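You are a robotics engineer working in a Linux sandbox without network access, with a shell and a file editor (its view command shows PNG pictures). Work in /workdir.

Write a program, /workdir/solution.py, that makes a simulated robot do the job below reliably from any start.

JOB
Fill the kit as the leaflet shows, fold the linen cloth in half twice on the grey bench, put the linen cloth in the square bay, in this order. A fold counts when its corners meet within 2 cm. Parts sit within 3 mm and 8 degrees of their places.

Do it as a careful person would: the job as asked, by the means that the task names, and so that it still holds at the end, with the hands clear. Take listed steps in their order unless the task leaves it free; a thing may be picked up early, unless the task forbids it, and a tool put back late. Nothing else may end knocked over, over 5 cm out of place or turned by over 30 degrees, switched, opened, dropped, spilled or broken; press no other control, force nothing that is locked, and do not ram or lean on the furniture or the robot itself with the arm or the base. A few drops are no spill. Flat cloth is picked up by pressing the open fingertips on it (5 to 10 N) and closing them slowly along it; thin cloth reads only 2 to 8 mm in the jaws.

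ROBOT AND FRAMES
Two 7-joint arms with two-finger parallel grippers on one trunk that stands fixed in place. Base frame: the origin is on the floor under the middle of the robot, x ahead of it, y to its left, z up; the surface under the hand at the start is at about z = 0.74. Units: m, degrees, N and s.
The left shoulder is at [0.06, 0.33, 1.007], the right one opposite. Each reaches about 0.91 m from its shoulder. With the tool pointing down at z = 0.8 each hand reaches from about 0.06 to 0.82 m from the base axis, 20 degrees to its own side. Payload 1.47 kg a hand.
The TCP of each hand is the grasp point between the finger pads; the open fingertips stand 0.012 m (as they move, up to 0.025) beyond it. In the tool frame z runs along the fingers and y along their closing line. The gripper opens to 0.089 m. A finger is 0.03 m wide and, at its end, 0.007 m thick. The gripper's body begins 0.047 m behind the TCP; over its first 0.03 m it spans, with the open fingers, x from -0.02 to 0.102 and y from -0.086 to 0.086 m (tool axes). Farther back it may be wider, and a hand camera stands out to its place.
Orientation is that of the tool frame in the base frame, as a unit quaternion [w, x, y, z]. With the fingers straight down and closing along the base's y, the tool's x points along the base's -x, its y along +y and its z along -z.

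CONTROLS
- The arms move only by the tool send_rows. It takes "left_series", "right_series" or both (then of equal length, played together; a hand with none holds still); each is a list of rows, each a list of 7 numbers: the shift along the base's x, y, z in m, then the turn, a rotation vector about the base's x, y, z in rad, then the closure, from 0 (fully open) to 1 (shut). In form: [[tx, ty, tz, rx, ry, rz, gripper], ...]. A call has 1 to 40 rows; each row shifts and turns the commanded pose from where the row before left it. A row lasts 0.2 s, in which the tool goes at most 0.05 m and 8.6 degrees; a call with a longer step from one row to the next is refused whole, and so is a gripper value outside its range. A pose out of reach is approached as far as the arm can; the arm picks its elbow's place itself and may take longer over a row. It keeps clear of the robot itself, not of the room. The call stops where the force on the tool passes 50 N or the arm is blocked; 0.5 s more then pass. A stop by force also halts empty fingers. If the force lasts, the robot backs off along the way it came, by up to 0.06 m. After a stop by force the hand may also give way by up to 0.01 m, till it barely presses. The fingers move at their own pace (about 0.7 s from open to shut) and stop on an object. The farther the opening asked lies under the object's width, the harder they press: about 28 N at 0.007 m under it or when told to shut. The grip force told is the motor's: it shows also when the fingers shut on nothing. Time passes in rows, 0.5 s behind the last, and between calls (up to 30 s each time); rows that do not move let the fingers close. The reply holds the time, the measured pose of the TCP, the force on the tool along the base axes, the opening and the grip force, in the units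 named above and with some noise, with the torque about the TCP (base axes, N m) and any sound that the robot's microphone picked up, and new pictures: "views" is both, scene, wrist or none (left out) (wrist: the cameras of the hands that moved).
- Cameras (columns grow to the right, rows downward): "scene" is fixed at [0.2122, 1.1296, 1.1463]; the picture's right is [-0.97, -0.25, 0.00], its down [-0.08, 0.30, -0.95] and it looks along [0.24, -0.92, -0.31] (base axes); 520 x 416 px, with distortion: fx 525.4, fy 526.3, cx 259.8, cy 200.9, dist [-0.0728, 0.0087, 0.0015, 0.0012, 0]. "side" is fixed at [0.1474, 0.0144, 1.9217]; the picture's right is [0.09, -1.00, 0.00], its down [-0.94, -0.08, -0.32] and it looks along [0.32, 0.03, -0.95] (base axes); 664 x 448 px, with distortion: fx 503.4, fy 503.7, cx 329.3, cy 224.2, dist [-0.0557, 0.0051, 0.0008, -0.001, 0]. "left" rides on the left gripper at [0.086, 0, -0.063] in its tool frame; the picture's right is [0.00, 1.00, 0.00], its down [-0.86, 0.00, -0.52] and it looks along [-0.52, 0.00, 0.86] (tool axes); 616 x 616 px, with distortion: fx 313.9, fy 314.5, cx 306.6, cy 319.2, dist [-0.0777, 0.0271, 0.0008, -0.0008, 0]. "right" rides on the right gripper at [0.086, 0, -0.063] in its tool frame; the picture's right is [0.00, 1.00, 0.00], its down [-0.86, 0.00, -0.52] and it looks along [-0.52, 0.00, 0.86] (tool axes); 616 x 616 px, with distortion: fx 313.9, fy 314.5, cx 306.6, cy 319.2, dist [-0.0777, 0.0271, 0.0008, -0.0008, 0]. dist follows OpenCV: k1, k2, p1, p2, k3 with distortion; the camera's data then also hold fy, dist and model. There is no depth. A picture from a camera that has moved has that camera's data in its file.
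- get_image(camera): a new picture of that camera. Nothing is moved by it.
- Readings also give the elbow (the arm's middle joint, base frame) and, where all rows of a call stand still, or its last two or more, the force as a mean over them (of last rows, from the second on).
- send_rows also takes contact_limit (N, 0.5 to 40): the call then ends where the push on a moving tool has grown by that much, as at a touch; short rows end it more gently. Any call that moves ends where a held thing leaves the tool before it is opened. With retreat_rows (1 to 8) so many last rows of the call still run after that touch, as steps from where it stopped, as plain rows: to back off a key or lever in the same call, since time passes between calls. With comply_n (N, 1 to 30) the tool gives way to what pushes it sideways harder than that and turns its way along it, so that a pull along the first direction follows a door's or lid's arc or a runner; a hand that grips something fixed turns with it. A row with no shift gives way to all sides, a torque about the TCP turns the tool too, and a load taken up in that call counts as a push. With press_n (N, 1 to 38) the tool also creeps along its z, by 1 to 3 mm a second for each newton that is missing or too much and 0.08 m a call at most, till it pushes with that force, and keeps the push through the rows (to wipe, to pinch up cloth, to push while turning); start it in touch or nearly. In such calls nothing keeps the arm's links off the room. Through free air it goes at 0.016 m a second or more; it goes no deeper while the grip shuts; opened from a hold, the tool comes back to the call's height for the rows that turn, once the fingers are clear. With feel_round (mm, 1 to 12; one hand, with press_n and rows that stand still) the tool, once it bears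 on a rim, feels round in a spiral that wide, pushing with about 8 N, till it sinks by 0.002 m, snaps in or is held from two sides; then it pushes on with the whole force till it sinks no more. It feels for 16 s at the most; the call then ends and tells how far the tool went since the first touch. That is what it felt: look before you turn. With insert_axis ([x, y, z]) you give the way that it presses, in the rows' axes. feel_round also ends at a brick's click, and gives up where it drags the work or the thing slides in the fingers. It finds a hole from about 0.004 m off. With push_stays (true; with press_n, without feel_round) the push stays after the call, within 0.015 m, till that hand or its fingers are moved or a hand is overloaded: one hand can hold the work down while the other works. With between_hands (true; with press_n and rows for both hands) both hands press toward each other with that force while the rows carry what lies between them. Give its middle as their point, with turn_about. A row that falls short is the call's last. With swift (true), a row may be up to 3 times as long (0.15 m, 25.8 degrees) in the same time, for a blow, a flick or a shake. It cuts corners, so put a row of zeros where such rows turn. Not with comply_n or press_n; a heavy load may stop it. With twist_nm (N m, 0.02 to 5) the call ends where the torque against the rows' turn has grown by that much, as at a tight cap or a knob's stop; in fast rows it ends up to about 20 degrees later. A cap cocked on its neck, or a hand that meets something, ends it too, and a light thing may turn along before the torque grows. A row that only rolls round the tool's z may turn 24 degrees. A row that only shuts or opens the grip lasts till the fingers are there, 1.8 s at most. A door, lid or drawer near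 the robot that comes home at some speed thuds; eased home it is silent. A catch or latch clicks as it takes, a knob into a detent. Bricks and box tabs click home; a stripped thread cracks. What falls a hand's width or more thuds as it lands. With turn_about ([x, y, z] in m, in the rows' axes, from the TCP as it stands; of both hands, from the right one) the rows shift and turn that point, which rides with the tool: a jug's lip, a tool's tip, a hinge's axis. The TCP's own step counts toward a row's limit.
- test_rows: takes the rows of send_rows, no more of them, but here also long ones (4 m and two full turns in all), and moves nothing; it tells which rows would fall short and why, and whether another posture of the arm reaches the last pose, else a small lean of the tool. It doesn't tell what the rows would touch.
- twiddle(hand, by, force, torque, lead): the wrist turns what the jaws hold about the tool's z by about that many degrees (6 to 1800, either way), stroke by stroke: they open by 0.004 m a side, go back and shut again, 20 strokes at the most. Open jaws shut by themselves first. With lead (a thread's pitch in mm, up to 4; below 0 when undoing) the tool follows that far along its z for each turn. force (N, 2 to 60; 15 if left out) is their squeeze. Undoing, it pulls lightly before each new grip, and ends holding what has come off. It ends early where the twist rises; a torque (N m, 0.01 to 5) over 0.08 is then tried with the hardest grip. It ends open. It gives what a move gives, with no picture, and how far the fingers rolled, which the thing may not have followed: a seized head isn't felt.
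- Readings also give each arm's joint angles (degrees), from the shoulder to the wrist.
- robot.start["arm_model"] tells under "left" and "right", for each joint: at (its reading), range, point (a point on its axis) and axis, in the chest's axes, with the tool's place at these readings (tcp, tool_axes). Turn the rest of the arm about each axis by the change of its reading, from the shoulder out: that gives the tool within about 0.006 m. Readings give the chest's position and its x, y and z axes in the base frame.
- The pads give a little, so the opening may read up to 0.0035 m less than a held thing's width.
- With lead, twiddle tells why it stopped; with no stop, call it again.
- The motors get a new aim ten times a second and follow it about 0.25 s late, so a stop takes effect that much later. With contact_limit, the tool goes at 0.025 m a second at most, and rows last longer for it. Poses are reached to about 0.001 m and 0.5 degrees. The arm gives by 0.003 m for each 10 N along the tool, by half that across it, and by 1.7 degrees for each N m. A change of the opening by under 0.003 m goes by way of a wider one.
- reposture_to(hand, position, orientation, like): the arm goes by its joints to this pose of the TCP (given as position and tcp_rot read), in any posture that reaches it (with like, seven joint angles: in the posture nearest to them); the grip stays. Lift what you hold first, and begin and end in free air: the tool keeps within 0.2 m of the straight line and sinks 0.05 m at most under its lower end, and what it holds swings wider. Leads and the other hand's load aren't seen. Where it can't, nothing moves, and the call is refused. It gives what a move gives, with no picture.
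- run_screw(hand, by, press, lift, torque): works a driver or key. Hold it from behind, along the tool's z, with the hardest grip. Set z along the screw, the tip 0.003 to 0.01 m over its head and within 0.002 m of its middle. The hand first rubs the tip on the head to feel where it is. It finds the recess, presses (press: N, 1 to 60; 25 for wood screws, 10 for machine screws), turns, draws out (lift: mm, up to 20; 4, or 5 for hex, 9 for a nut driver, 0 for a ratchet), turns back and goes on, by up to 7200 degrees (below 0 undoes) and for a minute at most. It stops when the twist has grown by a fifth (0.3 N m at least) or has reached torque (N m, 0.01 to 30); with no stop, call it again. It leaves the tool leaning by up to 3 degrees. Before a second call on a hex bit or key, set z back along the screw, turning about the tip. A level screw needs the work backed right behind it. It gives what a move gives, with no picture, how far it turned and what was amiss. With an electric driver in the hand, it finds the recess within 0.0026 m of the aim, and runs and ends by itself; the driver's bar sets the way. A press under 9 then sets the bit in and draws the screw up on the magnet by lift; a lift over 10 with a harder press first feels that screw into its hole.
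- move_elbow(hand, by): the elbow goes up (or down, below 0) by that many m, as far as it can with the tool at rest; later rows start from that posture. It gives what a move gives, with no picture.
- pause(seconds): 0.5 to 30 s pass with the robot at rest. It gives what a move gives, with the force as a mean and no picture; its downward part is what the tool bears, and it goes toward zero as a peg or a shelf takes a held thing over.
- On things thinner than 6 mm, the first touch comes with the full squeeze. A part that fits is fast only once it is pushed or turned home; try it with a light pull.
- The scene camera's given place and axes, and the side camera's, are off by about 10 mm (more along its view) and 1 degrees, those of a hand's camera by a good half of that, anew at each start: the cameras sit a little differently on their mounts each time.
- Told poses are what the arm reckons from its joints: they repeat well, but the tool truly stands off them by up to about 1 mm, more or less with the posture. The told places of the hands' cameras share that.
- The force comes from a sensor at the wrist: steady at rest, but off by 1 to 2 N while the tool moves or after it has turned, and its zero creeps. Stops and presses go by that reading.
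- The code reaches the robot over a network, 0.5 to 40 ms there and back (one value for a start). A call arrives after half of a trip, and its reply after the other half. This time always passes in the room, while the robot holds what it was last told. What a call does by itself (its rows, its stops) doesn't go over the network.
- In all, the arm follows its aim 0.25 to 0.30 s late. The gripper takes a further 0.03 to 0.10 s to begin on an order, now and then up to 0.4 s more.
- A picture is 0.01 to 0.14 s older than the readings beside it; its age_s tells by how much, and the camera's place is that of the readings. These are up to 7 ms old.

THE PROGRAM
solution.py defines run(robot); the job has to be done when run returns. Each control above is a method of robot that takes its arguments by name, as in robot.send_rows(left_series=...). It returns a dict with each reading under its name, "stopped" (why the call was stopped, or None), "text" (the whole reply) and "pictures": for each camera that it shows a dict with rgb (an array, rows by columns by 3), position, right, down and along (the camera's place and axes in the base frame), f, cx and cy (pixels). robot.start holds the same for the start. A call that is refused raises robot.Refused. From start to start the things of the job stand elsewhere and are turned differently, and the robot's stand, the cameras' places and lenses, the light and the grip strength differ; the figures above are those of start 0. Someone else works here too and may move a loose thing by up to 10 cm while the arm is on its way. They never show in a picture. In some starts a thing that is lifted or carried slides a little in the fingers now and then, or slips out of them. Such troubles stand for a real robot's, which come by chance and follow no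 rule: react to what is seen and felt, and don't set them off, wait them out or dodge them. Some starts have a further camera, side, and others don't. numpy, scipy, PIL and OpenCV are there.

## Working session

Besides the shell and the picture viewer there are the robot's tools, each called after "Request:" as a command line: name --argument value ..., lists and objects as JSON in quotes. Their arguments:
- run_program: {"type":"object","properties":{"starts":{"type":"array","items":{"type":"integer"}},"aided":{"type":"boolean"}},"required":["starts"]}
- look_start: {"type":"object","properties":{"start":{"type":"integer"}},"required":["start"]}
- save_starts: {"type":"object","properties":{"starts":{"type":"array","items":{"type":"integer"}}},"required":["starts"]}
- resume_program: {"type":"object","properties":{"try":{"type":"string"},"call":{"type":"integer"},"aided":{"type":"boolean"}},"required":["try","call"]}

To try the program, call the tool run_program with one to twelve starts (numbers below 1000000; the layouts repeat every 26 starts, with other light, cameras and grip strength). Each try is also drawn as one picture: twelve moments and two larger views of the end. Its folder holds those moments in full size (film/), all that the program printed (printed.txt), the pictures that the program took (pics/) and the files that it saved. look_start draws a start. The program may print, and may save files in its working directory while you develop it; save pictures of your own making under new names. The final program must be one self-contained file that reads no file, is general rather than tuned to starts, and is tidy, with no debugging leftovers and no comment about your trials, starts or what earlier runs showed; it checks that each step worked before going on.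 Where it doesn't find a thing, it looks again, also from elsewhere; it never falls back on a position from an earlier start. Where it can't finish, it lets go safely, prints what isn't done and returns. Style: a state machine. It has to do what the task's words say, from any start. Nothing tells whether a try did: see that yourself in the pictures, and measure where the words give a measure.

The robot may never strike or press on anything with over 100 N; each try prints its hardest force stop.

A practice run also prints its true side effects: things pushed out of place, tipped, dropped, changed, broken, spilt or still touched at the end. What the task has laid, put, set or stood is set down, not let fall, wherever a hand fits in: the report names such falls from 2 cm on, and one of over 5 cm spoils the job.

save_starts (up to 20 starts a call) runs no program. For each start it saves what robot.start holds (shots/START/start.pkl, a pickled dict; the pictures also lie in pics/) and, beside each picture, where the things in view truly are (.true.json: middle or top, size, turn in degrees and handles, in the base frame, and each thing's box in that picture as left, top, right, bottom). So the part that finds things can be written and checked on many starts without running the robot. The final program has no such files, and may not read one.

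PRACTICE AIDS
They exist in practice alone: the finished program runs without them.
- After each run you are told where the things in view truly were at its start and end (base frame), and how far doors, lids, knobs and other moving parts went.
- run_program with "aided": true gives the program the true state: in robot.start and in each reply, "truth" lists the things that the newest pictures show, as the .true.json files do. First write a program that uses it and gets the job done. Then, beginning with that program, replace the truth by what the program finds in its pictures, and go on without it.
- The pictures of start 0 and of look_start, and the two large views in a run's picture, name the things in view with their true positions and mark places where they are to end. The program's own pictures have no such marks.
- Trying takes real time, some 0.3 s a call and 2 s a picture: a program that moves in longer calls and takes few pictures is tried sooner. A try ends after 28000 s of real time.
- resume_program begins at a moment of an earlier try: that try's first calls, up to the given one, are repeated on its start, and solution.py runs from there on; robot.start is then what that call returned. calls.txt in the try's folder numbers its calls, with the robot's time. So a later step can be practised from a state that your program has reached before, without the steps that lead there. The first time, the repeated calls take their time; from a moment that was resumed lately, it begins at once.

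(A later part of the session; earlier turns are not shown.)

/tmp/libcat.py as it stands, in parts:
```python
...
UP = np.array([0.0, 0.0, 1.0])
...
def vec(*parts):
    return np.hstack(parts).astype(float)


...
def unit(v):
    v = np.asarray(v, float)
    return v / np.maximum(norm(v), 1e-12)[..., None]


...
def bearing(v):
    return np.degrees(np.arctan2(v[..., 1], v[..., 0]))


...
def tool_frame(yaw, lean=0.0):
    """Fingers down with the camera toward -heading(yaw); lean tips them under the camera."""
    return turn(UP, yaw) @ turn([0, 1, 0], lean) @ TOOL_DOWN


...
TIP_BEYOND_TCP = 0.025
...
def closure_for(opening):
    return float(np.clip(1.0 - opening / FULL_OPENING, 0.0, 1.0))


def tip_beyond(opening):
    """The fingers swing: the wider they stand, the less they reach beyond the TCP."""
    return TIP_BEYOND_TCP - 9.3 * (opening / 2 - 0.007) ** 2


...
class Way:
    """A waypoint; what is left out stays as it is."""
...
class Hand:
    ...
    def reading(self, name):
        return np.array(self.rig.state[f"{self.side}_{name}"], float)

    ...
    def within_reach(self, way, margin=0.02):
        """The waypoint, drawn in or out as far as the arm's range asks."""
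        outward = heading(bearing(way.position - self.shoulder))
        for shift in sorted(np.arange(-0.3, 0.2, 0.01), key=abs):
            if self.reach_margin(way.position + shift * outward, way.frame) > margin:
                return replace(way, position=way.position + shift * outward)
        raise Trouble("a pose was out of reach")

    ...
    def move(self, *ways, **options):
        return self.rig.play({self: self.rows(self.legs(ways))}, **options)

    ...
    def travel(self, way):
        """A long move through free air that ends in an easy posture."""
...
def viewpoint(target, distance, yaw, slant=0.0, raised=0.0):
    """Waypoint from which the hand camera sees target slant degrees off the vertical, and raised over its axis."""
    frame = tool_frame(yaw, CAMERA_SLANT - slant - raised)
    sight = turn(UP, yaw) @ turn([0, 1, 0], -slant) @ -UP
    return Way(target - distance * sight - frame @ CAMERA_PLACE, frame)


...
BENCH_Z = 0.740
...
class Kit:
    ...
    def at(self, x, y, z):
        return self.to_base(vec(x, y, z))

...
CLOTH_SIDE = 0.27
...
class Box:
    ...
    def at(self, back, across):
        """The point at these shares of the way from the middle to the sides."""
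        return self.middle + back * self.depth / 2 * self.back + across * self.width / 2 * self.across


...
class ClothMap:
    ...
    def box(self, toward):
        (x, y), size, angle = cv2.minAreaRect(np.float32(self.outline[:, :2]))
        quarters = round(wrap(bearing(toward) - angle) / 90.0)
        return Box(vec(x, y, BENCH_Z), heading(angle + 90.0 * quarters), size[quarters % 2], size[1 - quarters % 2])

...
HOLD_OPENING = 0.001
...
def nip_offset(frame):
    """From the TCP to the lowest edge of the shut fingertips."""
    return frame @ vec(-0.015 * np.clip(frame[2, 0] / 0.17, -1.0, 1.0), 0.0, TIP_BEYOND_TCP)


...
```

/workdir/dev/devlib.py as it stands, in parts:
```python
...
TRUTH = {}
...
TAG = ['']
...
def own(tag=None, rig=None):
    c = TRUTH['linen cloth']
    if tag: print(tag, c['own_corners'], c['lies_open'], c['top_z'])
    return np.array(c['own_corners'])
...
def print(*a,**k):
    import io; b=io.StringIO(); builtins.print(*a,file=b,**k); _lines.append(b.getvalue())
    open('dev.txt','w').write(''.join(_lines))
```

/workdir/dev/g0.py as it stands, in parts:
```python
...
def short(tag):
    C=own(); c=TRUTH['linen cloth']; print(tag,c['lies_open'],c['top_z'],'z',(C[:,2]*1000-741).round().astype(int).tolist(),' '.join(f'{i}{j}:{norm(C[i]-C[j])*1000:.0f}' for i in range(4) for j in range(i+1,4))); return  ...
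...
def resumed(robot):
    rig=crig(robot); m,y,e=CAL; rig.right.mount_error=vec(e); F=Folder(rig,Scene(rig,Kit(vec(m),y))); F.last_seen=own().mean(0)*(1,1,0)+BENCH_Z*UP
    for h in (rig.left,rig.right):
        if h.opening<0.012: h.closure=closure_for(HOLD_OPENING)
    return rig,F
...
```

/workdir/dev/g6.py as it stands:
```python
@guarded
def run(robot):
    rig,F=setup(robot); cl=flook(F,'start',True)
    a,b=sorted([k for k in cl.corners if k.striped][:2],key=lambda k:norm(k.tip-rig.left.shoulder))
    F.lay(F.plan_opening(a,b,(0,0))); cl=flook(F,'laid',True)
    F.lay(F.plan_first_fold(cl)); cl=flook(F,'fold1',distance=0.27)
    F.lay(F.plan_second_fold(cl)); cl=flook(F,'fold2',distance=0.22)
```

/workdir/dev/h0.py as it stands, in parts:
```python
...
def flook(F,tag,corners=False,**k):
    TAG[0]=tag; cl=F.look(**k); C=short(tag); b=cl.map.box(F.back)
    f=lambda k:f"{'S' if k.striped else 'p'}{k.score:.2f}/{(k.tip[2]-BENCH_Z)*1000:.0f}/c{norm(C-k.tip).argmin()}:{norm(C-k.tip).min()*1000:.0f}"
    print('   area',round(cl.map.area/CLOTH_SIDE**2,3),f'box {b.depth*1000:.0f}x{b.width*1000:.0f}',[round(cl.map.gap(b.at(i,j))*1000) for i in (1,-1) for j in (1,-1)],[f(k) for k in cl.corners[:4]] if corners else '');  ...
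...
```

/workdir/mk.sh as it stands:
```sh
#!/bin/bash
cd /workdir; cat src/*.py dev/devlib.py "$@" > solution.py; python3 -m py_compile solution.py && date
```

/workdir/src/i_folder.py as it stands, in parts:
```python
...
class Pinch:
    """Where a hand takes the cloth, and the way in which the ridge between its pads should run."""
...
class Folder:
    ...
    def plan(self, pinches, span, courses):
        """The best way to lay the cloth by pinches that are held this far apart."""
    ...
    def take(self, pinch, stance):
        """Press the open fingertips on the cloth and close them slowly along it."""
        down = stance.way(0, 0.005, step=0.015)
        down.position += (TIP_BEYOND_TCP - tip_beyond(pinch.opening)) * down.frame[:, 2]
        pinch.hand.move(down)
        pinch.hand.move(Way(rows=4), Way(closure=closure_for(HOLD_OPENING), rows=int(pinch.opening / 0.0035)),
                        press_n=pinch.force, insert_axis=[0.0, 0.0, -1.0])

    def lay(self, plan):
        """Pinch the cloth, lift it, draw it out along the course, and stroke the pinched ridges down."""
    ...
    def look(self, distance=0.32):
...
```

Request:
run_program --starts '[0,1,2,5]' --aided true

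```text
start 0: the program ran to its end; ended at 21 s after 13 calls; force stops 0; side effects: none; picture: runs/031_start0/film.png
truly, at the start (base frame, m): green gel jar middle [0.432, 0.355, 0.766], turned -100.0 degrees; blue gel jar middle [0.445, 0.298, 0.766], turned 0.0 degrees; pink gel jar middle [0.364, 0.533, 0.754], turned -78.0 degrees; purple gel jar middle [0.515, 0.377, 0.766], turned 95.0 degrees; beige gel jar middle [0.505, 0.295, 0.766], turned 107.0 degrees; ring mould middle [0.427, 0.523, 0.751], turned 147.0 degrees; mixing beaker middle [0.626, 0.405, 0.772], turned 27.0 degrees; gloss bottle middle [0.385, 0.438, 0.791], turned 125.0 degrees; yellow tint bottle middle [0.377, 0.35, 0.787], turned -49.0 degrees; red tint bottle middle [0.666, 0.339, 0.787], turned 37.0 degrees; small resin bottle middle [0.588, 0.497, 0.787], turned 167.0 degrees; linen cloth middle [0.571, -0.324, 0.76], its own corners [[0.644, -0.424, 0.741], [0.592, -0.345, 0.741], [0.525, -0.253, 0.741], [0.463, -0.361, 0.741]], 25% lying open; grey bench top [0.735, 0.205, 0.74], turned -90.0 degrees; square bay top [0.512, -0.006, 0.757], turned -90.0 degrees; class kit middle [0.512, 0.077, 0.762], turned -90.0 degrees; kit board middle [0.63, 0.175, 0.75], turned -90.0 degrees
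truly, at the end (base frame, m): green gel jar middle [0.432, 0.355, 0.766], turned -100.0 degrees; blue gel jar middle [0.445, 0.298, 0.766], turned 0.0 degrees; pink gel jar middle [0.364, 0.533, 0.754], turned -78.0 degrees; purple gel jar middle [0.515, 0.377, 0.766], turned 95.0 degrees; beige gel jar middle [0.505, 0.295, 0.766], turned 107.0 degrees; ring mould middle [0.427, 0.523, 0.751], turned 147.0 degrees; mixing beaker middle [0.626, 0.405, 0.772], turned 27.0 degrees; gloss bottle middle [0.385, 0.438, 0.791], turned 125.0 degrees; yellow tint bottle middle [0.377, 0.35, 0.787], turned -49.0 degrees; red tint bottle middle [0.666, 0.339, 0.787], turned 37.0 degrees; small resin bottle middle [0.588, 0.497, 0.787], turned 167.0 degrees; linen cloth middle [0.571, -0.324, 0.76], its own corners [[0.644, -0.424, 0.741], [0.592, -0.345, 0.741], [0.525, -0.253, 0.741], [0.463, -0.361, 0.741]], 25% lying open; grey bench top [0.735, 0.205, 0.74], turned -90.0 degrees; square bay top [0.512, -0.006, 0.757], turned -90.0 degrees; class kit middle [0.512, 0.077, 0.762], turned -90.0 degrees; kit board middle [0.63, 0.175, 0.75], turned -90.0 degrees

start 1: the program ran to its end; ended at 21 s after 13 calls; force stops 0; side effects: none; picture: runs/031_start1/film.png
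truly, at the start (base frame, m): green gel jar middle [0.372, 0.578, 0.754], turned -56.0 degrees; blue gel jar middle [0.473, 0.486, 0.766], turned 29.0 degrees; pink gel jar middle [0.558, 0.46, 0.766], turned 113.0 degrees; purple gel jar middle [0.487, 0.593, 0.754], turned -105.0 degrees; beige gel jar middle [0.428, 0.582, 0.754], turned 170.0 degrees; ring mould middle [0.603, 0.355, 0.763], turned -153.0 degrees; mixing beaker middle [0.516, 0.394, 0.772], turned -8.0 degrees; gloss bottle middle [0.424, 0.376, 0.791], turned 116.0 degrees; yellow tint bottle middle [0.297, 0.356, 0.775], turned 19.0 degrees; red tint bottle middle [0.612, 0.558, 0.751], turned -180.0 degrees; small resin bottle middle [0.668, 0.463, 0.799], turned 97.0 degrees; linen cloth middle [0.47, -0.246, 0.757], its own corners [[0.534, -0.334, 0.741], [0.493, -0.249, 0.741], [0.43, -0.173, 0.741], [0.359, -0.285, 0.741]], 26% lying open; grey bench top [0.685, 0.255, 0.74], turned -90.0 degrees; square bay top [0.462, 0.044, 0.757], turned -90.0 degrees; class kit middle [0.462, 0.127, 0.762], turned -90.0 degrees; kit board middle [0.58, 0.225, 0.75], turned -90.0 degrees
truly, at the end (base frame, m): green gel jar middle [0.372, 0.578, 0.754], turned -56.0 degrees; blue gel jar middle [0.473, 0.486, 0.766], turned 29.0 degrees; pink gel jar middle [0.558, 0.46, 0.766], turned 113.0 degrees; purple gel jar middle [0.487, 0.593, 0.754], turned -105.0 degrees; beige gel jar middle [0.428, 0.582, 0.754], turned 170.0 degrees; ring mould middle [0.603, 0.355, 0.763], turned -153.0 degrees; mixing beaker middle [0.516, 0.394, 0.772], turned -8.0 degrees; gloss bottle middle [0.424, 0.376, 0.791], turned 116.0 degrees; yellow tint bottle middle [0.297, 0.356, 0.775], turned 19.0 degrees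; red tint bottle middle [0.612, 0.558, 0.751], turned -180.0 degrees; small resin bottle middle [0.668, 0.463, 0.799], turned 97.0 degrees; linen cloth middle [0.47, -0.246, 0.757], its own corners [[0.534, -0.334, 0.741], [0.493, -0.249, 0.741], [0.43, -0.173, 0.741], [0.359, -0.285, 0.741]], 26% lying open; grey bench top [0.685, 0.255, 0.74], turned -90.0 degrees; square bay top [0.462, 0.044, 0.757], turned -90.0 degrees; class kit middle [0.462, 0.127, 0.762], turned -90.0 degrees; kit board middle [0.58, 0.225, 0.75], turned -90.0 degrees

start 2: the program ran to its end; ended at 21 s after 13 calls; force stops 0; side effects: none; picture: runs/031_start2/film.png
truly, at the start (base frame, m): green gel jar middle [0.2, 0.454, 0.76], turned 131.0 degrees; blue gel jar middle [0.199, 0.259, 0.76], turned 169.0 degrees; pink gel jar middle [0.48, 0.487, 0.76], turned -24.0 degrees; purple gel jar middle [0.326, 0.443, 0.766], turned -90.0 degrees; beige gel jar middle [0.392, 0.505, 0.754], turned -85.0 degrees; ring mould middle [0.366, 0.33, 0.763], turned -70.0 degrees; mixing beaker middle [0.383, 0.424, 0.772], turned 170.0 degrees; gloss bottle middle [0.295, 0.376, 0.791], turned 142.0 degrees; yellow tint bottle middle [0.297, 0.496, 0.775], turned 105.0 degrees; red tint bottle middle [0.521, 0.418, 0.787], turned 25.0 degrees; small resin bottle middle [0.468, 0.34, 0.799], turned 2.0 degrees; linen cloth middle [0.431, -0.292, 0.754], its own corners [[0.472, -0.403, 0.741], [0.442, -0.321, 0.741], [0.407, -0.197, 0.741], [0.318, -0.243, 0.741]], 27% lying open; grey bench top [0.585, 0.205, 0.74], turned -90.0 degrees; square bay top [0.362, -0.006, 0.757], turned -90.0 degrees; class kit leaflet middle [0.644, 0.175, 0.885], turned -90.0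 degrees; class kit middle [0.362, 0.077, 0.762], turned -90.0 degrees
truly, at the end (base frame, m): green gel jar middle [0.2, 0.454, 0.76], turned 131.0 degrees; blue gel jar middle [0.199, 0.259, 0.76], turned 169.0 degrees; pink gel jar middle [0.48, 0.487, 0.76], turned -24.0 degrees; purple gel jar middle [0.326, 0.443, 0.766], turned -90.0 degrees; beige gel jar middle [0.392, 0.505, 0.754], turned -85.0 degrees; ring mould middle [0.366, 0.33, 0.763], turned -70.0 degrees; mixing beaker middle [0.383, 0.424, 0.772], turned 170.0 degrees; gloss bottle middle [0.295, 0.376, 0.791], turned 142.0 degrees; yellow tint bottle middle [0.297, 0.496, 0.775], turned 105.0 degrees; red tint bottle middle [0.521, 0.418, 0.787], turned 25.0 degrees; small resin bottle middle [0.468, 0.34, 0.799], turned 2.0 degrees; linen cloth middle [0.431, -0.292, 0.754], its own corners [[0.472, -0.403, 0.741], [0.442, -0.321, 0.741], [0.407, -0.197, 0.741], [0.318, -0.243, 0.741]], 27% lying open; grey bench top [0.585, 0.205, 0.74], turned -90.0 degrees; square bay top [0.362, -0.006, 0.757], turned -90.0 degrees; class kit middle [0.362, 0.077, 0.762], turned -90.0 degrees; kit board middle [0.48, 0.175, 0.75], turned -90.0 degrees

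start 5: the program ran to its end; ended at 21 s after 13 calls; force stops 0; side effects: none; picture: runs/031_start5/film.png
truly, at the start (base frame, m): green gel jar middle [0.34, 0.569, 0.766], turned -100.0 degrees; blue gel jar middle [0.301, 0.469, 0.761], turned -118.0 degrees; pink gel jar middle [0.331, 0.402, 0.766], turned 57.0 degrees; purple gel jar middle [0.556, 0.465, 0.766], turned -104.0 degrees; beige gel jar middle [0.448, 0.637, 0.754], turned 119.0 degrees; ring mould middle [0.378, 0.632, 0.751], turned -176.0 degrees; mixing beaker middle [0.408, 0.515, 0.772], turned 124.0 degrees; gloss bottle middle [0.415, 0.438, 0.791], turned 23.0 degrees; yellow tint bottle middle [0.629, 0.548, 0.787], turned 125.0 degrees; red tint bottle middle [0.5, 0.454, 0.787], turned 28.0 degrees; small resin bottle middle [0.587, 0.398, 0.799], turned 164.0 degrees; linen cloth middle [0.475, -0.222, 0.756], its own corners [[0.547, -0.303, 0.741], [0.5, -0.211, 0.74], [0.399, -0.146, 0.741], [0.361, -0.242, 0.741]], 27% lying open; grey bench top [0.685, 0.305, 0.74], turned -90.0 degrees; square bay top [0.462, 0.094, 0.757], turned -90.0 degrees; class kit middle [0.462, 0.177, 0.762], turned -90.0 degrees; kit board middle [0.58, 0.275, 0.75], turned -90.0 degrees
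truly, at the end (base frame, m): green gel jar middle [0.34, 0.569, 0.766], turned -100.0 degrees; blue gel jar middle [0.301, 0.469, 0.761], turned -118.0 degrees; pink gel jar middle [0.331, 0.402, 0.766], turned 57.0 degrees; purple gel jar middle [0.556, 0.465, 0.766], turned -104.0 degrees; beige gel jar middle [0.448, 0.637, 0.754], turned 119.0 degrees; ring mould middle [0.378, 0.632, 0.751], turned -176.0 degrees; mixing beaker middle [0.408, 0.515, 0.772], turned 124.0 degrees; gloss bottle middle [0.415, 0.438, 0.791], turned 23.0 degrees; yellow tint bottle middle [0.629, 0.548, 0.787], turned 125.0 degrees; red tint bottle middle [0.5, 0.454, 0.787], turned 28.0 degrees; small resin bottle middle [0.587, 0.398, 0.799], turned 164.0 degrees; linen cloth middle [0.475, -0.222, 0.756], its own corners [[0.547, -0.303, 0.741], [0.5, -0.211, 0.74], [0.399, -0.146, 0.741], [0.361, -0.242, 0.741]], 27% lying open; grey bench top [0.685, 0.305, 0.74], turned -90.0 degrees; square bay top [0.462, 0.094, 0.757], turned -90.0 degrees; class kit middle [0.462, 0.177, 0.762], turned -90.0 degrees; kit board middle [0.58, 0.275, 0.75], turned -90.0 degrees
```

```bash
cd /workdir && tail -12 runs/031_start0/dev.txt | cut -c1-200
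```

```text
score 0.8193333745002747 Kit(middle=array([0.508, 0.088]), yaw=0)
kit [-0.571  1.153] -0.04504912270054344 [ 7.225 -0.996  2.188  0.206  8.886 -5.923] [-0.079  0.069]
CAL ([0.51143, 0.07815], -0.045, [0.00722, -0.001, 0.00219, 0.00021, 0.00889, -0.00592])
TROUBLE move refused: it found no way there; nothing moved
```

```bash
cd /workdir && sed -i '/rig.left.travel(Way(vec(0.36, 0.2, LOOK_Z), tool_frame(-200.0)))/d' dev/h0.py && sed -i "s/    a,b=sorted/    rig.left.travel(Way(vec(0.36, 0.2, LOOK_Z), tool_frame(-200.0)))\n    a,b=sorted/" dev/g6.py && ./mk.sh dev/arm.py dev/cl1.py dev/g0.py dev/h0.py dev/g6.py
```

```text
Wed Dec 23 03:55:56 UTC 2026
```

Request:
run_program --starts '[0,1,2,5]' --aided true

```text
start 0: the program ran to its end; ended at 207 s after 86 calls; force stops 0; side effects: none; picture: runs/032_start0/film.png
truly, at the start (base frame, m): green gel jar middle [0.432, 0.355, 0.766], turned -100.0 degrees; blue gel jar middle [0.445, 0.298, 0.766], turned 0.0 degrees; pink gel jar middle [0.364, 0.533, 0.754], turned -78.0 degrees; purple gel jar middle [0.515, 0.377, 0.766], turned 95.0 degrees; beige gel jar middle [0.505, 0.295, 0.766], turned 107.0 degrees; ring mould middle [0.427, 0.523, 0.751], turned 147.0 degrees; mixing beaker middle [0.626, 0.405, 0.772], turned 27.0 degrees; gloss bottle middle [0.385, 0.438, 0.791], turned 125.0 degrees; yellow tint bottle middle [0.377, 0.35, 0.787], turned -49.0 degrees; red tint bottle middle [0.666, 0.339, 0.787], turned 37.0 degrees; small resin bottle middle [0.588, 0.497, 0.787], turned 167.0 degrees; linen cloth middle [0.571, -0.324, 0.76], its own corners [[0.644, -0.424, 0.741], [0.592, -0.345, 0.741], [0.525, -0.253, 0.741], [0.463, -0.361, 0.741]], 25%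 lying open; grey bench top [0.735, 0.205, 0.74], turned -90.0 degrees; square bay top [0.512, -0.006, 0.757], turned -90.0 degrees; class kit middle [0.512, 0.077, 0.762], turned -90.0 degrees; kit board middle [0.63, 0.175, 0.75], turned -90.0 degrees
truly, at the end (base frame, m): green gel jar middle [0.432, 0.355, 0.766], turned -100.0 degrees; blue gel jar middle [0.445, 0.298, 0.766], turned 0.0 degrees; pink gel jar middle [0.364, 0.533, 0.754], turned -78.0 degrees; purple gel jar middle [0.515, 0.377, 0.766], turned 95.0 degrees; beige gel jar middle [0.505, 0.295, 0.766], turned 107.0 degrees; ring mould middle [0.427, 0.523, 0.751], turned 147.0 degrees; mixing beaker middle [0.626, 0.405, 0.772], turned 27.0 degrees; gloss bottle middle [0.385, 0.438, 0.791], turned 125.0 degrees; yellow tint bottle middle [0.377, 0.35, 0.787], turned -49.0 degrees; red tint bottle middle [0.666, 0.339, 0.787], turned 37.0 degrees; small resin bottle middle [0.588, 0.497, 0.787], turned 167.0 degrees; linen cloth middle [0.454, -0.263, 0.744], its own corners [[0.365, -0.314, 0.741], [0.398, -0.324, 0.741], [0.394, -0.329, 0.743], [0.396, -0.324, 0.742]], 28% lying open; grey bench top [0.735, 0.205, 0.74], turned -90.0 degrees; square bay top [0.512, -0.006, 0.757], turned -90.0 degrees; class kit middle [0.512, 0.077, 0.762], turned -90.0 degrees; kit board middle [0.63, 0.175, 0.75], turned -90.0 degrees

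start 1: the program ran to its end; ended at 201 s after 86 calls; force stops 0; side effects: none; picture: runs/032_start1/film.png
truly, at the start (base frame, m): green gel jar middle [0.372, 0.578, 0.754], turned -56.0 degrees; blue gel jar middle [0.473, 0.486, 0.766], turned 29.0 degrees; pink gel jar middle [0.558, 0.46, 0.766], turned 113.0 degrees; purple gel jar middle [0.487, 0.593, 0.754], turned -105.0 degrees; beige gel jar middle [0.428, 0.582, 0.754], turned 170.0 degrees; ring mould middle [0.603, 0.355, 0.763], turned -153.0 degrees; mixing beaker middle [0.516, 0.394, 0.772], turned -8.0 degrees; gloss bottle middle [0.424, 0.376, 0.791], turned 116.0 degrees; yellow tint bottle middle [0.297, 0.356, 0.775], turned 19.0 degrees; red tint bottle middle [0.612, 0.558, 0.751], turned -180.0 degrees; small resin bottle middle [0.668, 0.463, 0.799], turned 97.0 degrees; linen cloth middle [0.47, -0.246, 0.757], its own corners [[0.534, -0.334, 0.741], [0.493, -0.249, 0.741], [0.43, -0.173, 0.741], [0.359, -0.285, 0.741]], 26% lying open; grey bench top [0.685, 0.255, 0.74], turned -90.0 degrees; square bay top [0.462, 0.044, 0.757], turned -90.0 degrees; class kit middle [0.462, 0.127, 0.762], turned -90.0 degrees; kit board middle [0.58, 0.225, 0.75], turned -90.0 degrees
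truly, at the end (base frame, m): green gel jar middle [0.372, 0.578, 0.754], turned -56.0 degrees; blue gel jar middle [0.473, 0.486, 0.766], turned 29.0 degrees; pink gel jar middle [0.558, 0.46, 0.766], turned 113.0 degrees; purple gel jar middle [0.487, 0.593, 0.754], turned -105.0 degrees; beige gel jar middle [0.428, 0.582, 0.754], turned 170.0 degrees; ring mould middle [0.603, 0.355, 0.763], turned -153.0 degrees; mixing beaker middle [0.516, 0.394, 0.772], turned -8.0 degrees; gloss bottle middle [0.424, 0.376, 0.791], turned 116.0 degrees; yellow tint bottle middle [0.297, 0.356, 0.775], turned 19.0 degrees; red tint bottle middle [0.612, 0.558, 0.751], turned -180.0 degrees; small resin bottle middle [0.668, 0.463, 0.799], turned 97.0 degrees; linen cloth middle [0.382, -0.216, 0.745], its own corners [[0.291, -0.264, 0.741], [0.32, -0.267, 0.741], [0.32, -0.279, 0.741], [0.322, -0.277, 0.741]], 29% lying open; grey bench top [0.685, 0.255, 0.74], turned -90.0 degrees; square bay top [0.462, 0.044, 0.757], turned -90.0 degrees; class kit middle [0.462, 0.127, 0.762], turned -90.0 degrees; kit board middle [0.58, 0.225, 0.75], turned -90.0 degrees

start 2: the program ran to its end; ended at 205 s after 86 calls; force stops 0; side effects: none; picture: runs/032_start2/film.png
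truly, at the start (base frame, m): green gel jar middle [0.2, 0.454, 0.76], turned 131.0 degrees; blue gel jar middle [0.199, 0.259, 0.76], turned 169.0 degrees; pink gel jar middle [0.48, 0.487, 0.76], turned -24.0 degrees; purple gel jar middle [0.326, 0.443, 0.766], turned -90.0 degrees; beige gel jar middle [0.392, 0.505, 0.754], turned -85.0 degrees; ring mould middle [0.366, 0.33, 0.763], turned -70.0 degrees; mixing beaker middle [0.383, 0.424, 0.772], turned 170.0 degrees; gloss bottle middle [0.295, 0.376, 0.791], turned 142.0 degrees; yellow tint bottle middle [0.297, 0.496, 0.775], turned 105.0 degrees; red tint bottle middle [0.521, 0.418, 0.787], turned 25.0 degrees; small resin bottle middle [0.468, 0.34, 0.799], turned 2.0 degrees; linen cloth middle [0.431, -0.292, 0.754], its own corners [[0.472, -0.403, 0.741], [0.442, -0.321, 0.741], [0.407, -0.197, 0.741], [0.318, -0.243, 0.741]], 27% lying open; grey bench top [0.585, 0.205, 0.74], turned -90.0 degrees; square bay top [0.362, -0.006, 0.757], turned -90.0 degrees; class kit leaflet middle [0.644, 0.175, 0.885], turned -90.0 degrees; class kit middle [0.362, 0.077, 0.762], turned -90.0 degrees
truly, at the end (base frame, m): green gel jar middle [0.2, 0.454, 0.76], turned 131.0 degrees; blue gel jar middle [0.199, 0.259, 0.76], turned 169.0 degrees; pink gel jar middle [0.48, 0.487, 0.76], turned -24.0 degrees; purple gel jar middle [0.326, 0.443, 0.766], turned -90.0 degrees; beige gel jar middle [0.392, 0.505, 0.754], turned -85.0 degrees; ring mould middle [0.366, 0.33, 0.763], turned -70.0 degrees; mixing beaker middle [0.383, 0.424, 0.772], turned 170.0 degrees; gloss bottle middle [0.295, 0.376, 0.791], turned 142.0 degrees; yellow tint bottle middle [0.297, 0.496, 0.775], turned 105.0 degrees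; red tint bottle middle [0.521, 0.418, 0.787], turned 25.0 degrees; small resin bottle middle [0.468, 0.34, 0.799], turned 2.0 degrees; linen cloth middle [0.358, -0.263, 0.743], its own corners [[0.436, -0.205, 0.747], [0.417, -0.206, 0.749], [0.423, -0.205, 0.741], [0.43, -0.21, 0.741]], 27% lying open; grey bench top [0.585, 0.205, 0.74], turned -90.0 degrees; square bay top [0.362, -0.006, 0.757], turned -90.0 degrees; class kit middle [0.362, 0.077, 0.762], turned -90.0 degrees; kit board middle [0.48, 0.175, 0.75], turned -90.0 degrees

start 5: the program ran to its end; ended at 210 s after 86 calls; force stops 0; side effects: none; picture: runs/032_start5/film.png
truly, at the start (base frame, m): green gel jar middle [0.34, 0.569, 0.766], turned -100.0 degrees; blue gel jar middle [0.301, 0.469, 0.761], turned -118.0 degrees; pink gel jar middle [0.331, 0.402, 0.766], turned 57.0 degrees; purple gel jar middle [0.556, 0.465, 0.766], turned -104.0 degrees; beige gel jar middle [0.448, 0.637, 0.754], turned 119.0 degrees; ring mould middle [0.378, 0.632, 0.751], turned -176.0 degrees; mixing beaker middle [0.408, 0.515, 0.772], turned 124.0 degrees; gloss bottle middle [0.415, 0.438, 0.791], turned 23.0 degrees; yellow tint bottle middle [0.629, 0.548, 0.787], turned 125.0 degrees; red tint bottle middle [0.5, 0.454, 0.787], turned 28.0 degrees; small resin bottle middle [0.587, 0.398, 0.799], turned 164.0 degrees; linen cloth middle [0.475, -0.222, 0.756], its own corners [[0.547, -0.303, 0.741], [0.5, -0.211, 0.74], [0.399, -0.146, 0.741], [0.361, -0.242, 0.741]], 27% lying open; grey bench top [0.685, 0.305, 0.74], turned -90.0 degrees; square bay top [0.462, 0.094, 0.757], turned -90.0 degrees; class kit middle [0.462, 0.177, 0.762], turned -90.0 degrees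; kit board middle [0.58, 0.275, 0.75], turned -90.0 degrees
truly, at the end (base frame, m): green gel jar middle [0.34, 0.569, 0.766], turned -100.0 degrees; blue gel jar middle [0.301, 0.469, 0.761], turned -118.0 degrees; pink gel jar middle [0.331, 0.402, 0.766], turned 57.0 degrees; purple gel jar middle [0.556, 0.465, 0.766], turned -104.0 degrees; beige gel jar middle [0.448, 0.637, 0.754], turned 119.0 degrees; ring mould middle [0.378, 0.632, 0.751], turned -176.0 degrees; mixing beaker middle [0.408, 0.515, 0.772], turned 124.0 degrees; gloss bottle middle [0.415, 0.438, 0.791], turned 23.0 degrees; yellow tint bottle middle [0.629, 0.548, 0.787], turned 125.0 degrees; red tint bottle middle [0.5, 0.454, 0.787], turned 28.0 degrees; small resin bottle middle [0.587, 0.398, 0.799], turned 164.0 degrees; linen cloth middle [0.405, -0.165, 0.744], its own corners [[0.315, -0.217, 0.741], [0.345, -0.223, 0.741], [0.343, -0.233, 0.747], [0.346, -0.227, 0.742]], 27% lying open; grey bench top [0.685, 0.305, 0.74], turned -90.0 degrees; square bay top [0.462, 0.094, 0.757], turned -90.0 degrees; class kit middle [0.462, 0.177, 0.762], turned -90.0 degrees; kit board middle [0.58, 0.275, 0.75], turned -90.0 degrees
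```

```bash
cd /workdir && H=0.17 ./cshow 032 laid,fold1,fold2 3
```

```text
== 032_start0
start 0.25 0.806 z [0, 0, 0, 0] 01:95 02:208 03:192 12:114 13:130 23:125
   area 0.221 box 209x130 [1, 47, 18, 24] ['S0.81/-0/c0:2', 'S0.79/-0/c3:1', 'p0.66/2/c2:63', 'p0.34/-0/c2:70']
  plan cost 2.5 back 180 n6 end [ 0.1  -0.36] [((180, -15, 30), (180, 0, 30)), ((0, 0, 0), (0, 0, 0))]
  take right 57 [ 2.2 -0.8  2.5] 7.5 13.6
  take left 67 [ 2.3 -0.8  0.1] 2.5 11.0
laid 0.95 0.767 z [1, 0, 0, 26] 01:267 02:388 03:255 12:271 13:352 23:257
   area 0.995 box 275x274 [3, 11, 26, 3] ['p0.86/-0/c2:3', 'p0.78/-0/c1:2', 'S0.67/2/c0:2', 'p0.55/6/c3:26']
  plan cost 0.0 back 180 n6 end [-0.03 -0.36] [((0, 0, 0), (0, 0, 0)), ((0, 0, 0), (0, 0, 0))]
  take right 123 [1.  0.5 1. ] 2.0 17.4
  take left 133 [ 0.7 -0.3  1.1] 2.5 9.9
fold1 0.5 0.758 z [5, 5, 0, 0] 01:10 02:280 03:274 12:270 13:264 23:6
   area 0.519 box 141x281 [6, 5, 1, 3]
  plan cost 0.0 back 180 n6 end [-0.04 -0.34] [((0, 0, 0), (0, 0, 0))]
  take right 180 [0.8 2.  1.6] 2.5 12.1
fold2 0.28 0.772 z [0, 0, 2, 1] 01:34 02:33 03:33 12:7 13:2 23:5
   area 0.294 box 170x138 [17, 14, 14, 4]
== 032_start1
start 0.26 0.796 z [0, 0, 0, 0] 01:94 02:192 03:182 12:99 13:139 23:133
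   area 0.237 box 214x134 [2, 31, 33, 49] ['S0.79/-0/c3:1', 'S0.71/7/c0:8', 'p0.42/3/c1:65', 'p0.41/10/c2:9']
  plan cost 1.1 back 180 n6 end [ 0.09 -0.36] [((180, 0, 30), (180, 0, 30)), ((0, 0, 0), (0, 0, 0))]
  take right 53 [1.8 0.4 1.6] 7.2 16.9
  take left 58 [ 2.6 -2.1  0.9] 2.0 22.9
laid 0.94 0.757 z [3, 0, 0, 14] 01:248 02:378 03:271 12:270 13:366 23:263
   area 0.968 box 270x276 [3, 13, 11, 10] ['p0.92/-0/c3:15', 'p0.82/1/c2:2', 'S0.74/3/c0:1', 'p0.75/-0/c1:1']
  plan cost 0.0 back 180 n6 end [-0.03 -0.36] [((0, 0, 0), (0, 0, 0)), ((0, 0, 0), (0, 0, 0))]
  take right 114 [ 3.4 -0.9  0.9] 2.0 10.1
  take left 126 [ 2.2 -1.4  1.1] 2.0 27.8
fold1 0.51 0.754 z [0, 1, 1, 0] 01:9 02:281 03:273 12:272 13:264 23:8
   area 0.518 box 140x282 [4, 7, 4, 4]
  plan cost 0.0 back 180 n6 end [-0.04 -0.34] [((0, 0, 0), (0, 0, 0))]
  take right 175 [2.5 0.7 0.9] 2.3 28.0
fold2 0.29 0.761 z [0, 0, 0, 0] 01:29 02:33 03:34 12:12 13:10 23:3
   area 0.291 box 165x138 [19, 15, 13, 3]
== 032_start2
start 0.27 0.794 z [0, 0, 0, 0] 01:87 02:216 03:222 12:129 13:146 23:100
   area 0.258 box 123x229 [57, 33, 26, 13] ['S0.90/-0/c0:2', 'S0.87/-0/c3:2', 'p0.60/13/c2:29', 'p0.38/-0/c1:54']
  plan cost 1.8 back 12 n9 end [-0.04 -0.4 ] [((180, 0, 15), (180, 0, 15)), ((0, 0, 0), (0, 0, 0))]
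  take right 56 [ 1.  -1.   2.4] 2.1 5.4
  take left 61 [ 0.2 -3.   0.7] 2.1 20.9
laid 0.96 0.752 z [0, 0, 2, 3] 01:268 02:393 03:269 12:268 13:365 23:268
   area 0.981 box 274x282 [18, 1, 6, 15] ['p0.79/-0/c1:2', 'p0.71/9/c3:11', 'S0.73/-0/c0:4', 'p0.66/-0/c2:4']
  plan cost 1.6 back 24 n9 end [-0.07 -0.39] [((180, 0, 0), (180, 0, 0)), ((0, 0, 0), (0, 0, 0))]
  take right 123 [ 1.  -1.   1.6] 2.7 2.9
  take left 130 [-0.  -1.6  1. ] 2.1 21.1
fold1 0.51 0.751 z [7, 7, 6, 4] 01:14 02:285 03:274 12:272 13:260 23:12
   area 0.527 box 140x288 [4, 4, 6, 11]
  plan cost 2.1 back 0 n9 end [-0.02 -0.34] [((0, 0, -15), (0, 0, -15))]
  take right 178 [0.7 1.1 1.2] 4.4 4.9
fold2 0.27 0.762 z [6, 8, 0, 0] 01:19 02:14 03:10 12:10 13:16 23:9
   area 0.275 box 151x140 [12, 3, 13, 5]
== 032_start5
start 0.27 0.798 z [0, -1, 0, 0] 01:103 02:216 03:196 12:120 13:142 23:103
   area 0.258 box 206x151 [10, 67, 17, 42] ['S0.80/-0/c3:1', 'S0.78/-0/c0:2', 'p0.72/5/c2:63', 'p0.47/6/c0:51']
  plan cost 1.1 back 180 n6 end [ 0.09 -0.36] [((180, 0, 30), (180, 0, 30)), ((0, 0, 0), (0, 0, 0))]
  take right 58 [3.3 0.9 2.4] 2.5 7.8
  take left 68 [ 1.3 -1.6  0.4] 2.8 8.7
laid 0.97 0.756 z [2, 0, 0, 15] 01:264 02:388 03:268 12:270 13:365 23:263
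   area 0.997 box 275x276 [2, 13, 16, 5] ['p0.94/-0/c2:5', 'p0.79/3/c3:13', 'p0.75/-0/c1:1', 'p0.71/4/c0:2']
  plan cost 0.0 back 180 n6 end [-0.03 -0.36] [((0, 0, 0), (0, 0, 0)), ((0, 0, 0), (0, 0, 0))]
  take right 126 [2.9 1.4 1.1] 2.5 4.8
  take left 136 [ 1.2 -1.   1. ] 2.5 6.9
fold1 0.5 0.752 z [3, 5, 1, 0] 01:9 02:279 03:270 12:271 13:262 23:9
   area 0.524 box 140x280 [3, 5, 1, 2]
  plan cost 0.0 back 180 n6 end [-0.04 -0.34] [((0, 0, 0), (0, 0, 0))]
  take right 183 [3.3 1.5 1.5] 5.3 4.2
fold2 0.27 0.775 z [0, 0, 6, 1] 01:31 02:33 03:33 12:12 13:4 23:8
   area 0.289 box 167x142 [20, 15, 15, 13]
```

View /workdir/v/a.png

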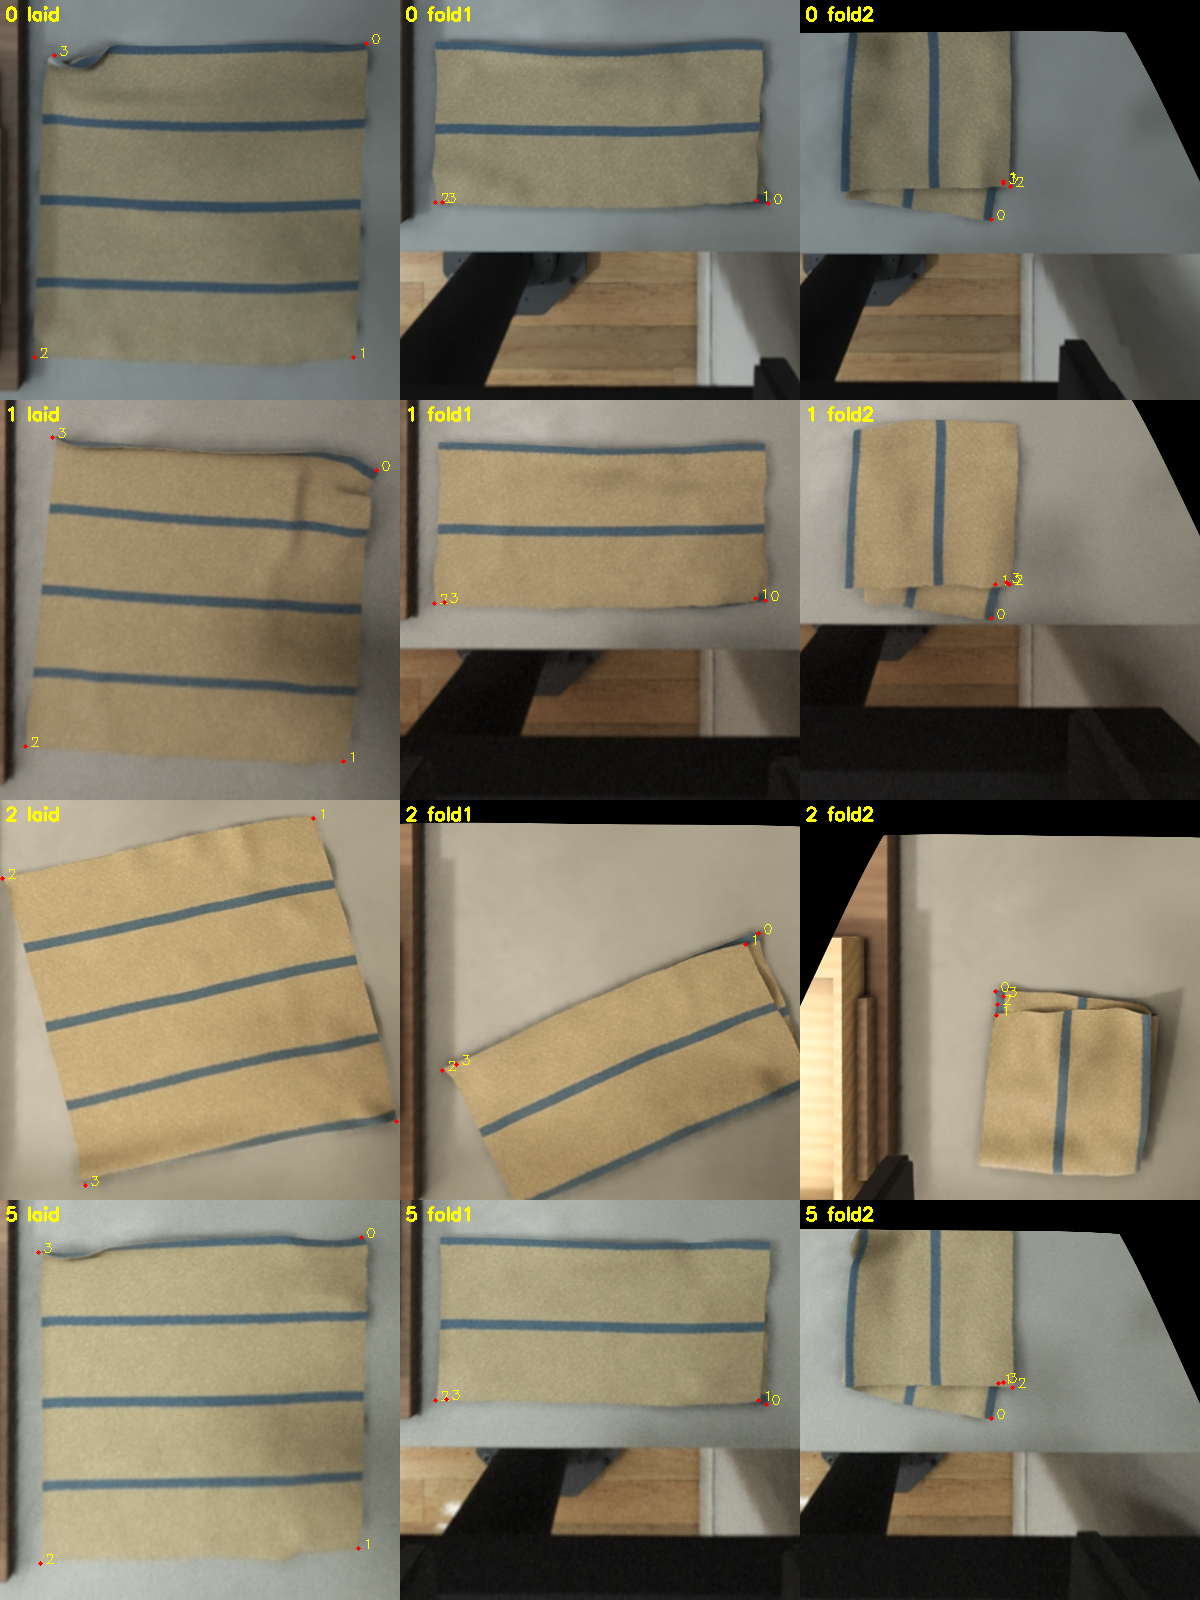

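```bash
cd /workdir && grep -n get_image runs/032_start0/calls.txt | tr '\n' ' '; grep -n get_image runs/032_start2/calls.txt | tr '\n' ' '; python3 - <<'F'
s=open('src/i_folder.py').read()
s=s.replace("rows=int(pinch.opening / 0.0035)),\n","rows=int(pinch.opening / 0.0035)), Way(rows=3),\n")
open('src/i_folder.py','w').write(s)
F
cat >> dev/h0.py <<'F'
def sideview(rig,p,tag,yaw=None,d=0.3):
    TAG[0]=tag; L=rig.left
    if not hasattr(rig,'sv'):
        w=L.within_reach(viewpoint(vec(p),d,yaw or -230,62)); L.travel(w); rig.sv=1
    L.look()
def truebox(F):
    C=own(); m=np.array(TRUTH['linen cloth']['centre']); F.back=unit((C.mean(0)-m)*(1,1,0)); F.last_seen=m*(1,1,0)+BENCH_Z*UP
F
cat > dev/g7.py <<'F'
@guarded
def run(robot):
    rig,F=resumed(robot); truebox(F); cl=flook(F,'fold1',distance=0.27); box=cl.map.box(F.back); R=rig.right
    pinch=Pinch(R,box.at(-1,0)+0.010*box.back,bearing(-box.back),0.06,0.03)
    global ATTITUDES
    ATTITUDES=np.array([(0,0,15),(180,0,-15)])
    courses=list(F.courses(CLOTH_SIDE/2,CLOTH_SIDE/2+0.1,pinch))
    plans=[F.plan([pinch],0.0,[replace(c,ridge=c.ridge+f) for c in courses]) for f in (0,180)]
    _t=rig.together; n=[0]
    def tg(w,**k):
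        r=_t(w,**k); n[0]+=1
        if n[0]<3: TAG[0]='mid'; R.look(); short('mid')
        return r
    rig.together=tg
    F.lay(min(plans,key=lambda p:p.cost)); flook(F,'fold2',distance=0.22)
F
./rs 032_start0 dev/g7.py
```

```text
3:3 5.0 s get_image 6:6 11.1 s get_image 9:9 15.0 s get_image 12:12 18.9 s get_image 16:16 24.5 s get_image 19:19 28.3 s get_image 22:22 32.0 s get_image 40:40 96.0 s get_image 43:43 100.4 s get_image 46:46 104.1 s get_image 63:63 156.6 s get_image 66:66 160.3 s get_image 69:69 163.9 s get_image 80:80 199.5 s get_image 83:83 203.2 s get_image 86:86 206.9 s get_image 3:3 4.8 s get_image 6:6 10.8 s get_image 9:9 14.6 s get_image 12:12 18.4 s get_image 16:16 24.5 s get_image 19:19 28.1 s get_image 22:22 31.6 s get_image 40:40 87.6 s get_image 43:43 91.2 s get_image 46:46 94.8 s get_image 63:63 153.0 s get_image 66:66 156.6 s get_image 69:69 160.1 s get_image 80:80 198.3 s get_image 83:83 201.9 s get_image 86:86 205.4 s get_image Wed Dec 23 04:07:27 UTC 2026
```

Request:
resume_program --try "032_start0" --call 69 --aided true

```text
start 0: the program ran to its end; ended at 221 s after 31 calls; force stops 0; side effects: none; picture: runs/033_start0/film.png
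truly, at the start (base frame, m): green gel jar middle [0.432, 0.355, 0.766], turned -100.0 degrees; blue gel jar middle [0.445, 0.298, 0.766], turned 0.0 degrees; pink gel jar middle [0.364, 0.533, 0.754], turned -78.0 degrees; purple gel jar middle [0.515, 0.377, 0.766], turned 95.0 degrees; beige gel jar middle [0.505, 0.295, 0.766], turned 107.0 degrees; ring mould middle [0.427, 0.523, 0.751], turned 147.0 degrees; mixing beaker middle [0.626, 0.405, 0.772], turned 27.0 degrees; gloss bottle middle [0.385, 0.438, 0.791], turned 125.0 degrees; yellow tint bottle middle [0.377, 0.35, 0.787], turned -49.0 degrees; red tint bottle middle [0.666, 0.339, 0.787], turned 37.0 degrees; small resin bottle middle [0.588, 0.497, 0.787], turned 167.0 degrees; linen cloth middle [0.571, -0.324, 0.76], its own corners [[0.644, -0.424, 0.741], [0.592, -0.345, 0.741], [0.525, -0.253, 0.741], [0.463, -0.361, 0.741]], 25% lying open; grey bench top [0.735, 0.205, 0.74], turned -90.0 degrees; square bay top [0.512, -0.006, 0.757], turned -90.0 degrees; class kit middle [0.512, 0.077, 0.762], turned -90.0 degrees; kit board middle [0.63, 0.175, 0.75], turned -90.0 degrees
truly, at the end (base frame, m): green gel jar middle [0.432, 0.355, 0.766], turned -100.0 degrees; blue gel jar middle [0.445, 0.298, 0.766], turned 0.0 degrees; pink gel jar middle [0.364, 0.533, 0.754], turned -78.0 degrees; purple gel jar middle [0.515, 0.377, 0.766], turned 95.0 degrees; beige gel jar middle [0.505, 0.295, 0.766], turned 107.0 degrees; ring mould middle [0.427, 0.523, 0.751], turned 147.0 degrees; mixing beaker middle [0.626, 0.405, 0.772], turned 27.0 degrees; gloss bottle middle [0.385, 0.438, 0.791], turned 125.0 degrees; yellow tint bottle middle [0.377, 0.35, 0.787], turned -49.0 degrees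; red tint bottle middle [0.666, 0.339, 0.787], turned 37.0 degrees; small resin bottle middle [0.588, 0.497, 0.787], turned 167.0 degrees; linen cloth middle [0.442, -0.237, 0.749], its own corners [[0.346, -0.227, 0.744], [0.36, -0.215, 0.744], [0.373, -0.222, 0.741], [0.365, -0.201, 0.741]], 23% lying open; grey bench top [0.735, 0.205, 0.74], turned -90.0 degrees; square bay top [0.512, -0.006, 0.757], turned -90.0 degrees; class kit middle [0.512, 0.077, 0.762], turned -90.0 degrees; kit board middle [0.63, 0.175, 0.75], turned -90.0 degrees
```

```bash
cd /workdir && ./show 033_start0 3 5 320
```

```text
fold1 0.5 0.758 z [5, 5, 0, 0] 01:10 02:280 03:274 12:270 13:264 23:6
   area 0.516 box 141x280 [6, 4, 2, 4] 
  plan cost 0.3 back -180 n6 end [-0.04 -0.34] [((180, 0, -15), (180, 0, -15))]
  take right 192 [ 0.3 -0.2  1.3] 8.0 12.2
mid 0.12 0.916 z [5, 18, 5, 6] 01:20 02:30 03:21 12:44 13:32 23:14
mid 0.21 0.775 z [1, 3, 0, 0] 01:19 02:29 03:35 12:17 13:17 23:23
fold2 0.23 0.774 z [3, 3, 0, 0] 01:18 02:28 03:32 12:15 13:15 23:22
   area 0.228 box 145x138 [9, 8, 35, 9] 
```

View /workdir/v/a.png

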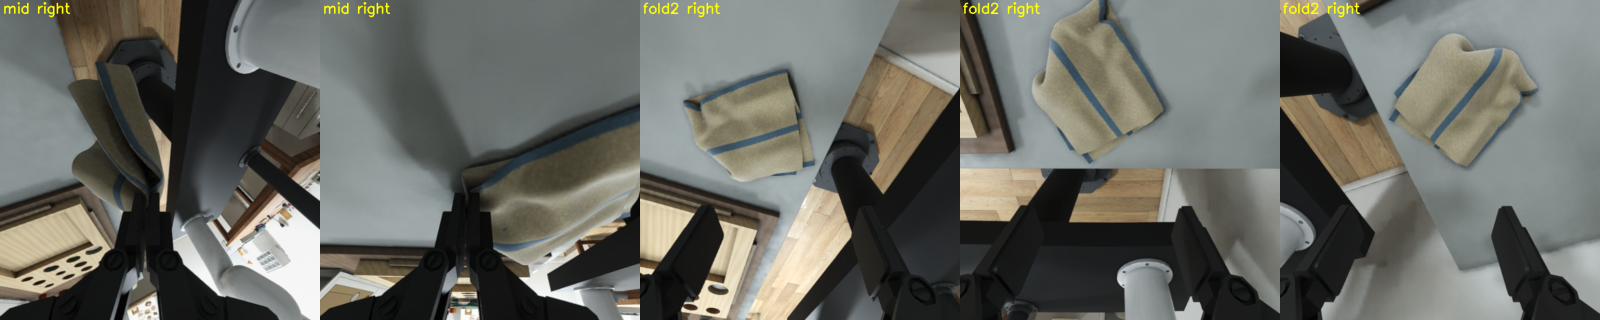

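```bash
cd /workdir && cat > dev/g8.py <<'F'
@guarded
def run(robot):
    rig,F=resumed(robot); truebox(F); R=rig.right; rig.logging=False
    def state():
        R.look(); return own()
    for force,op,lean in ((3,0.04,0),(6,0.04,0),(18,0.04,0),(6,0.04,25),(3,0.04,25)):
        C0=state(); m=np.array(TRUTH['linen cloth']['centre'])*(1,1,0)+BENCH_Z*UP; u=unit((C0[0]+C0[1]-C0[2]-C0[3])*(1,1,0))
        fr=tool_frame(bearing(u)-90,lean); pos=m-nip_offset(fr)
        R.move(Way(pos+0.05*UP,fr,closure_for(op)),Way(pos+0.005*UP+(TIP_BEYOND_TCP-tip_beyond(op))*fr[:,2],step=0.015))
        R.move(Way(rows=5),Way(closure=closure_for(HOLD_OPENING),rows=12),Way(rows=4),press_n=force,insert_axis=[0,0,-1])
        o=R.opening; g=R.reading('gripper_force'); rig.logging=True; TAG[0]=f'{force} {lean}'; C1=state(); rig.logging=False
        print(force,op,lean,'open',round(o*1000,1),g,'fz',R.force[2],'moved in',(((C1-C0)@u)*1000*(-1,-1,1,1)).round(1),'torque',R.reading('wrist_torque'))
        R.move(Way(rows=2),Way(closure=closure_for(op+0.01),rows=12),Way(rows=2),press_n=force,insert_axis=[0,0,-1])
        R.move(Way(pos+0.05*UP)); C2=state(); print('     after',(((C2-C0)@u)*1000*(-1,-1,1,1)).round(1),TRUTH['linen cloth']['top_z'])
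F
./rs 032_start0 dev/g8.py
```

```text
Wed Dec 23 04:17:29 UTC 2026
```

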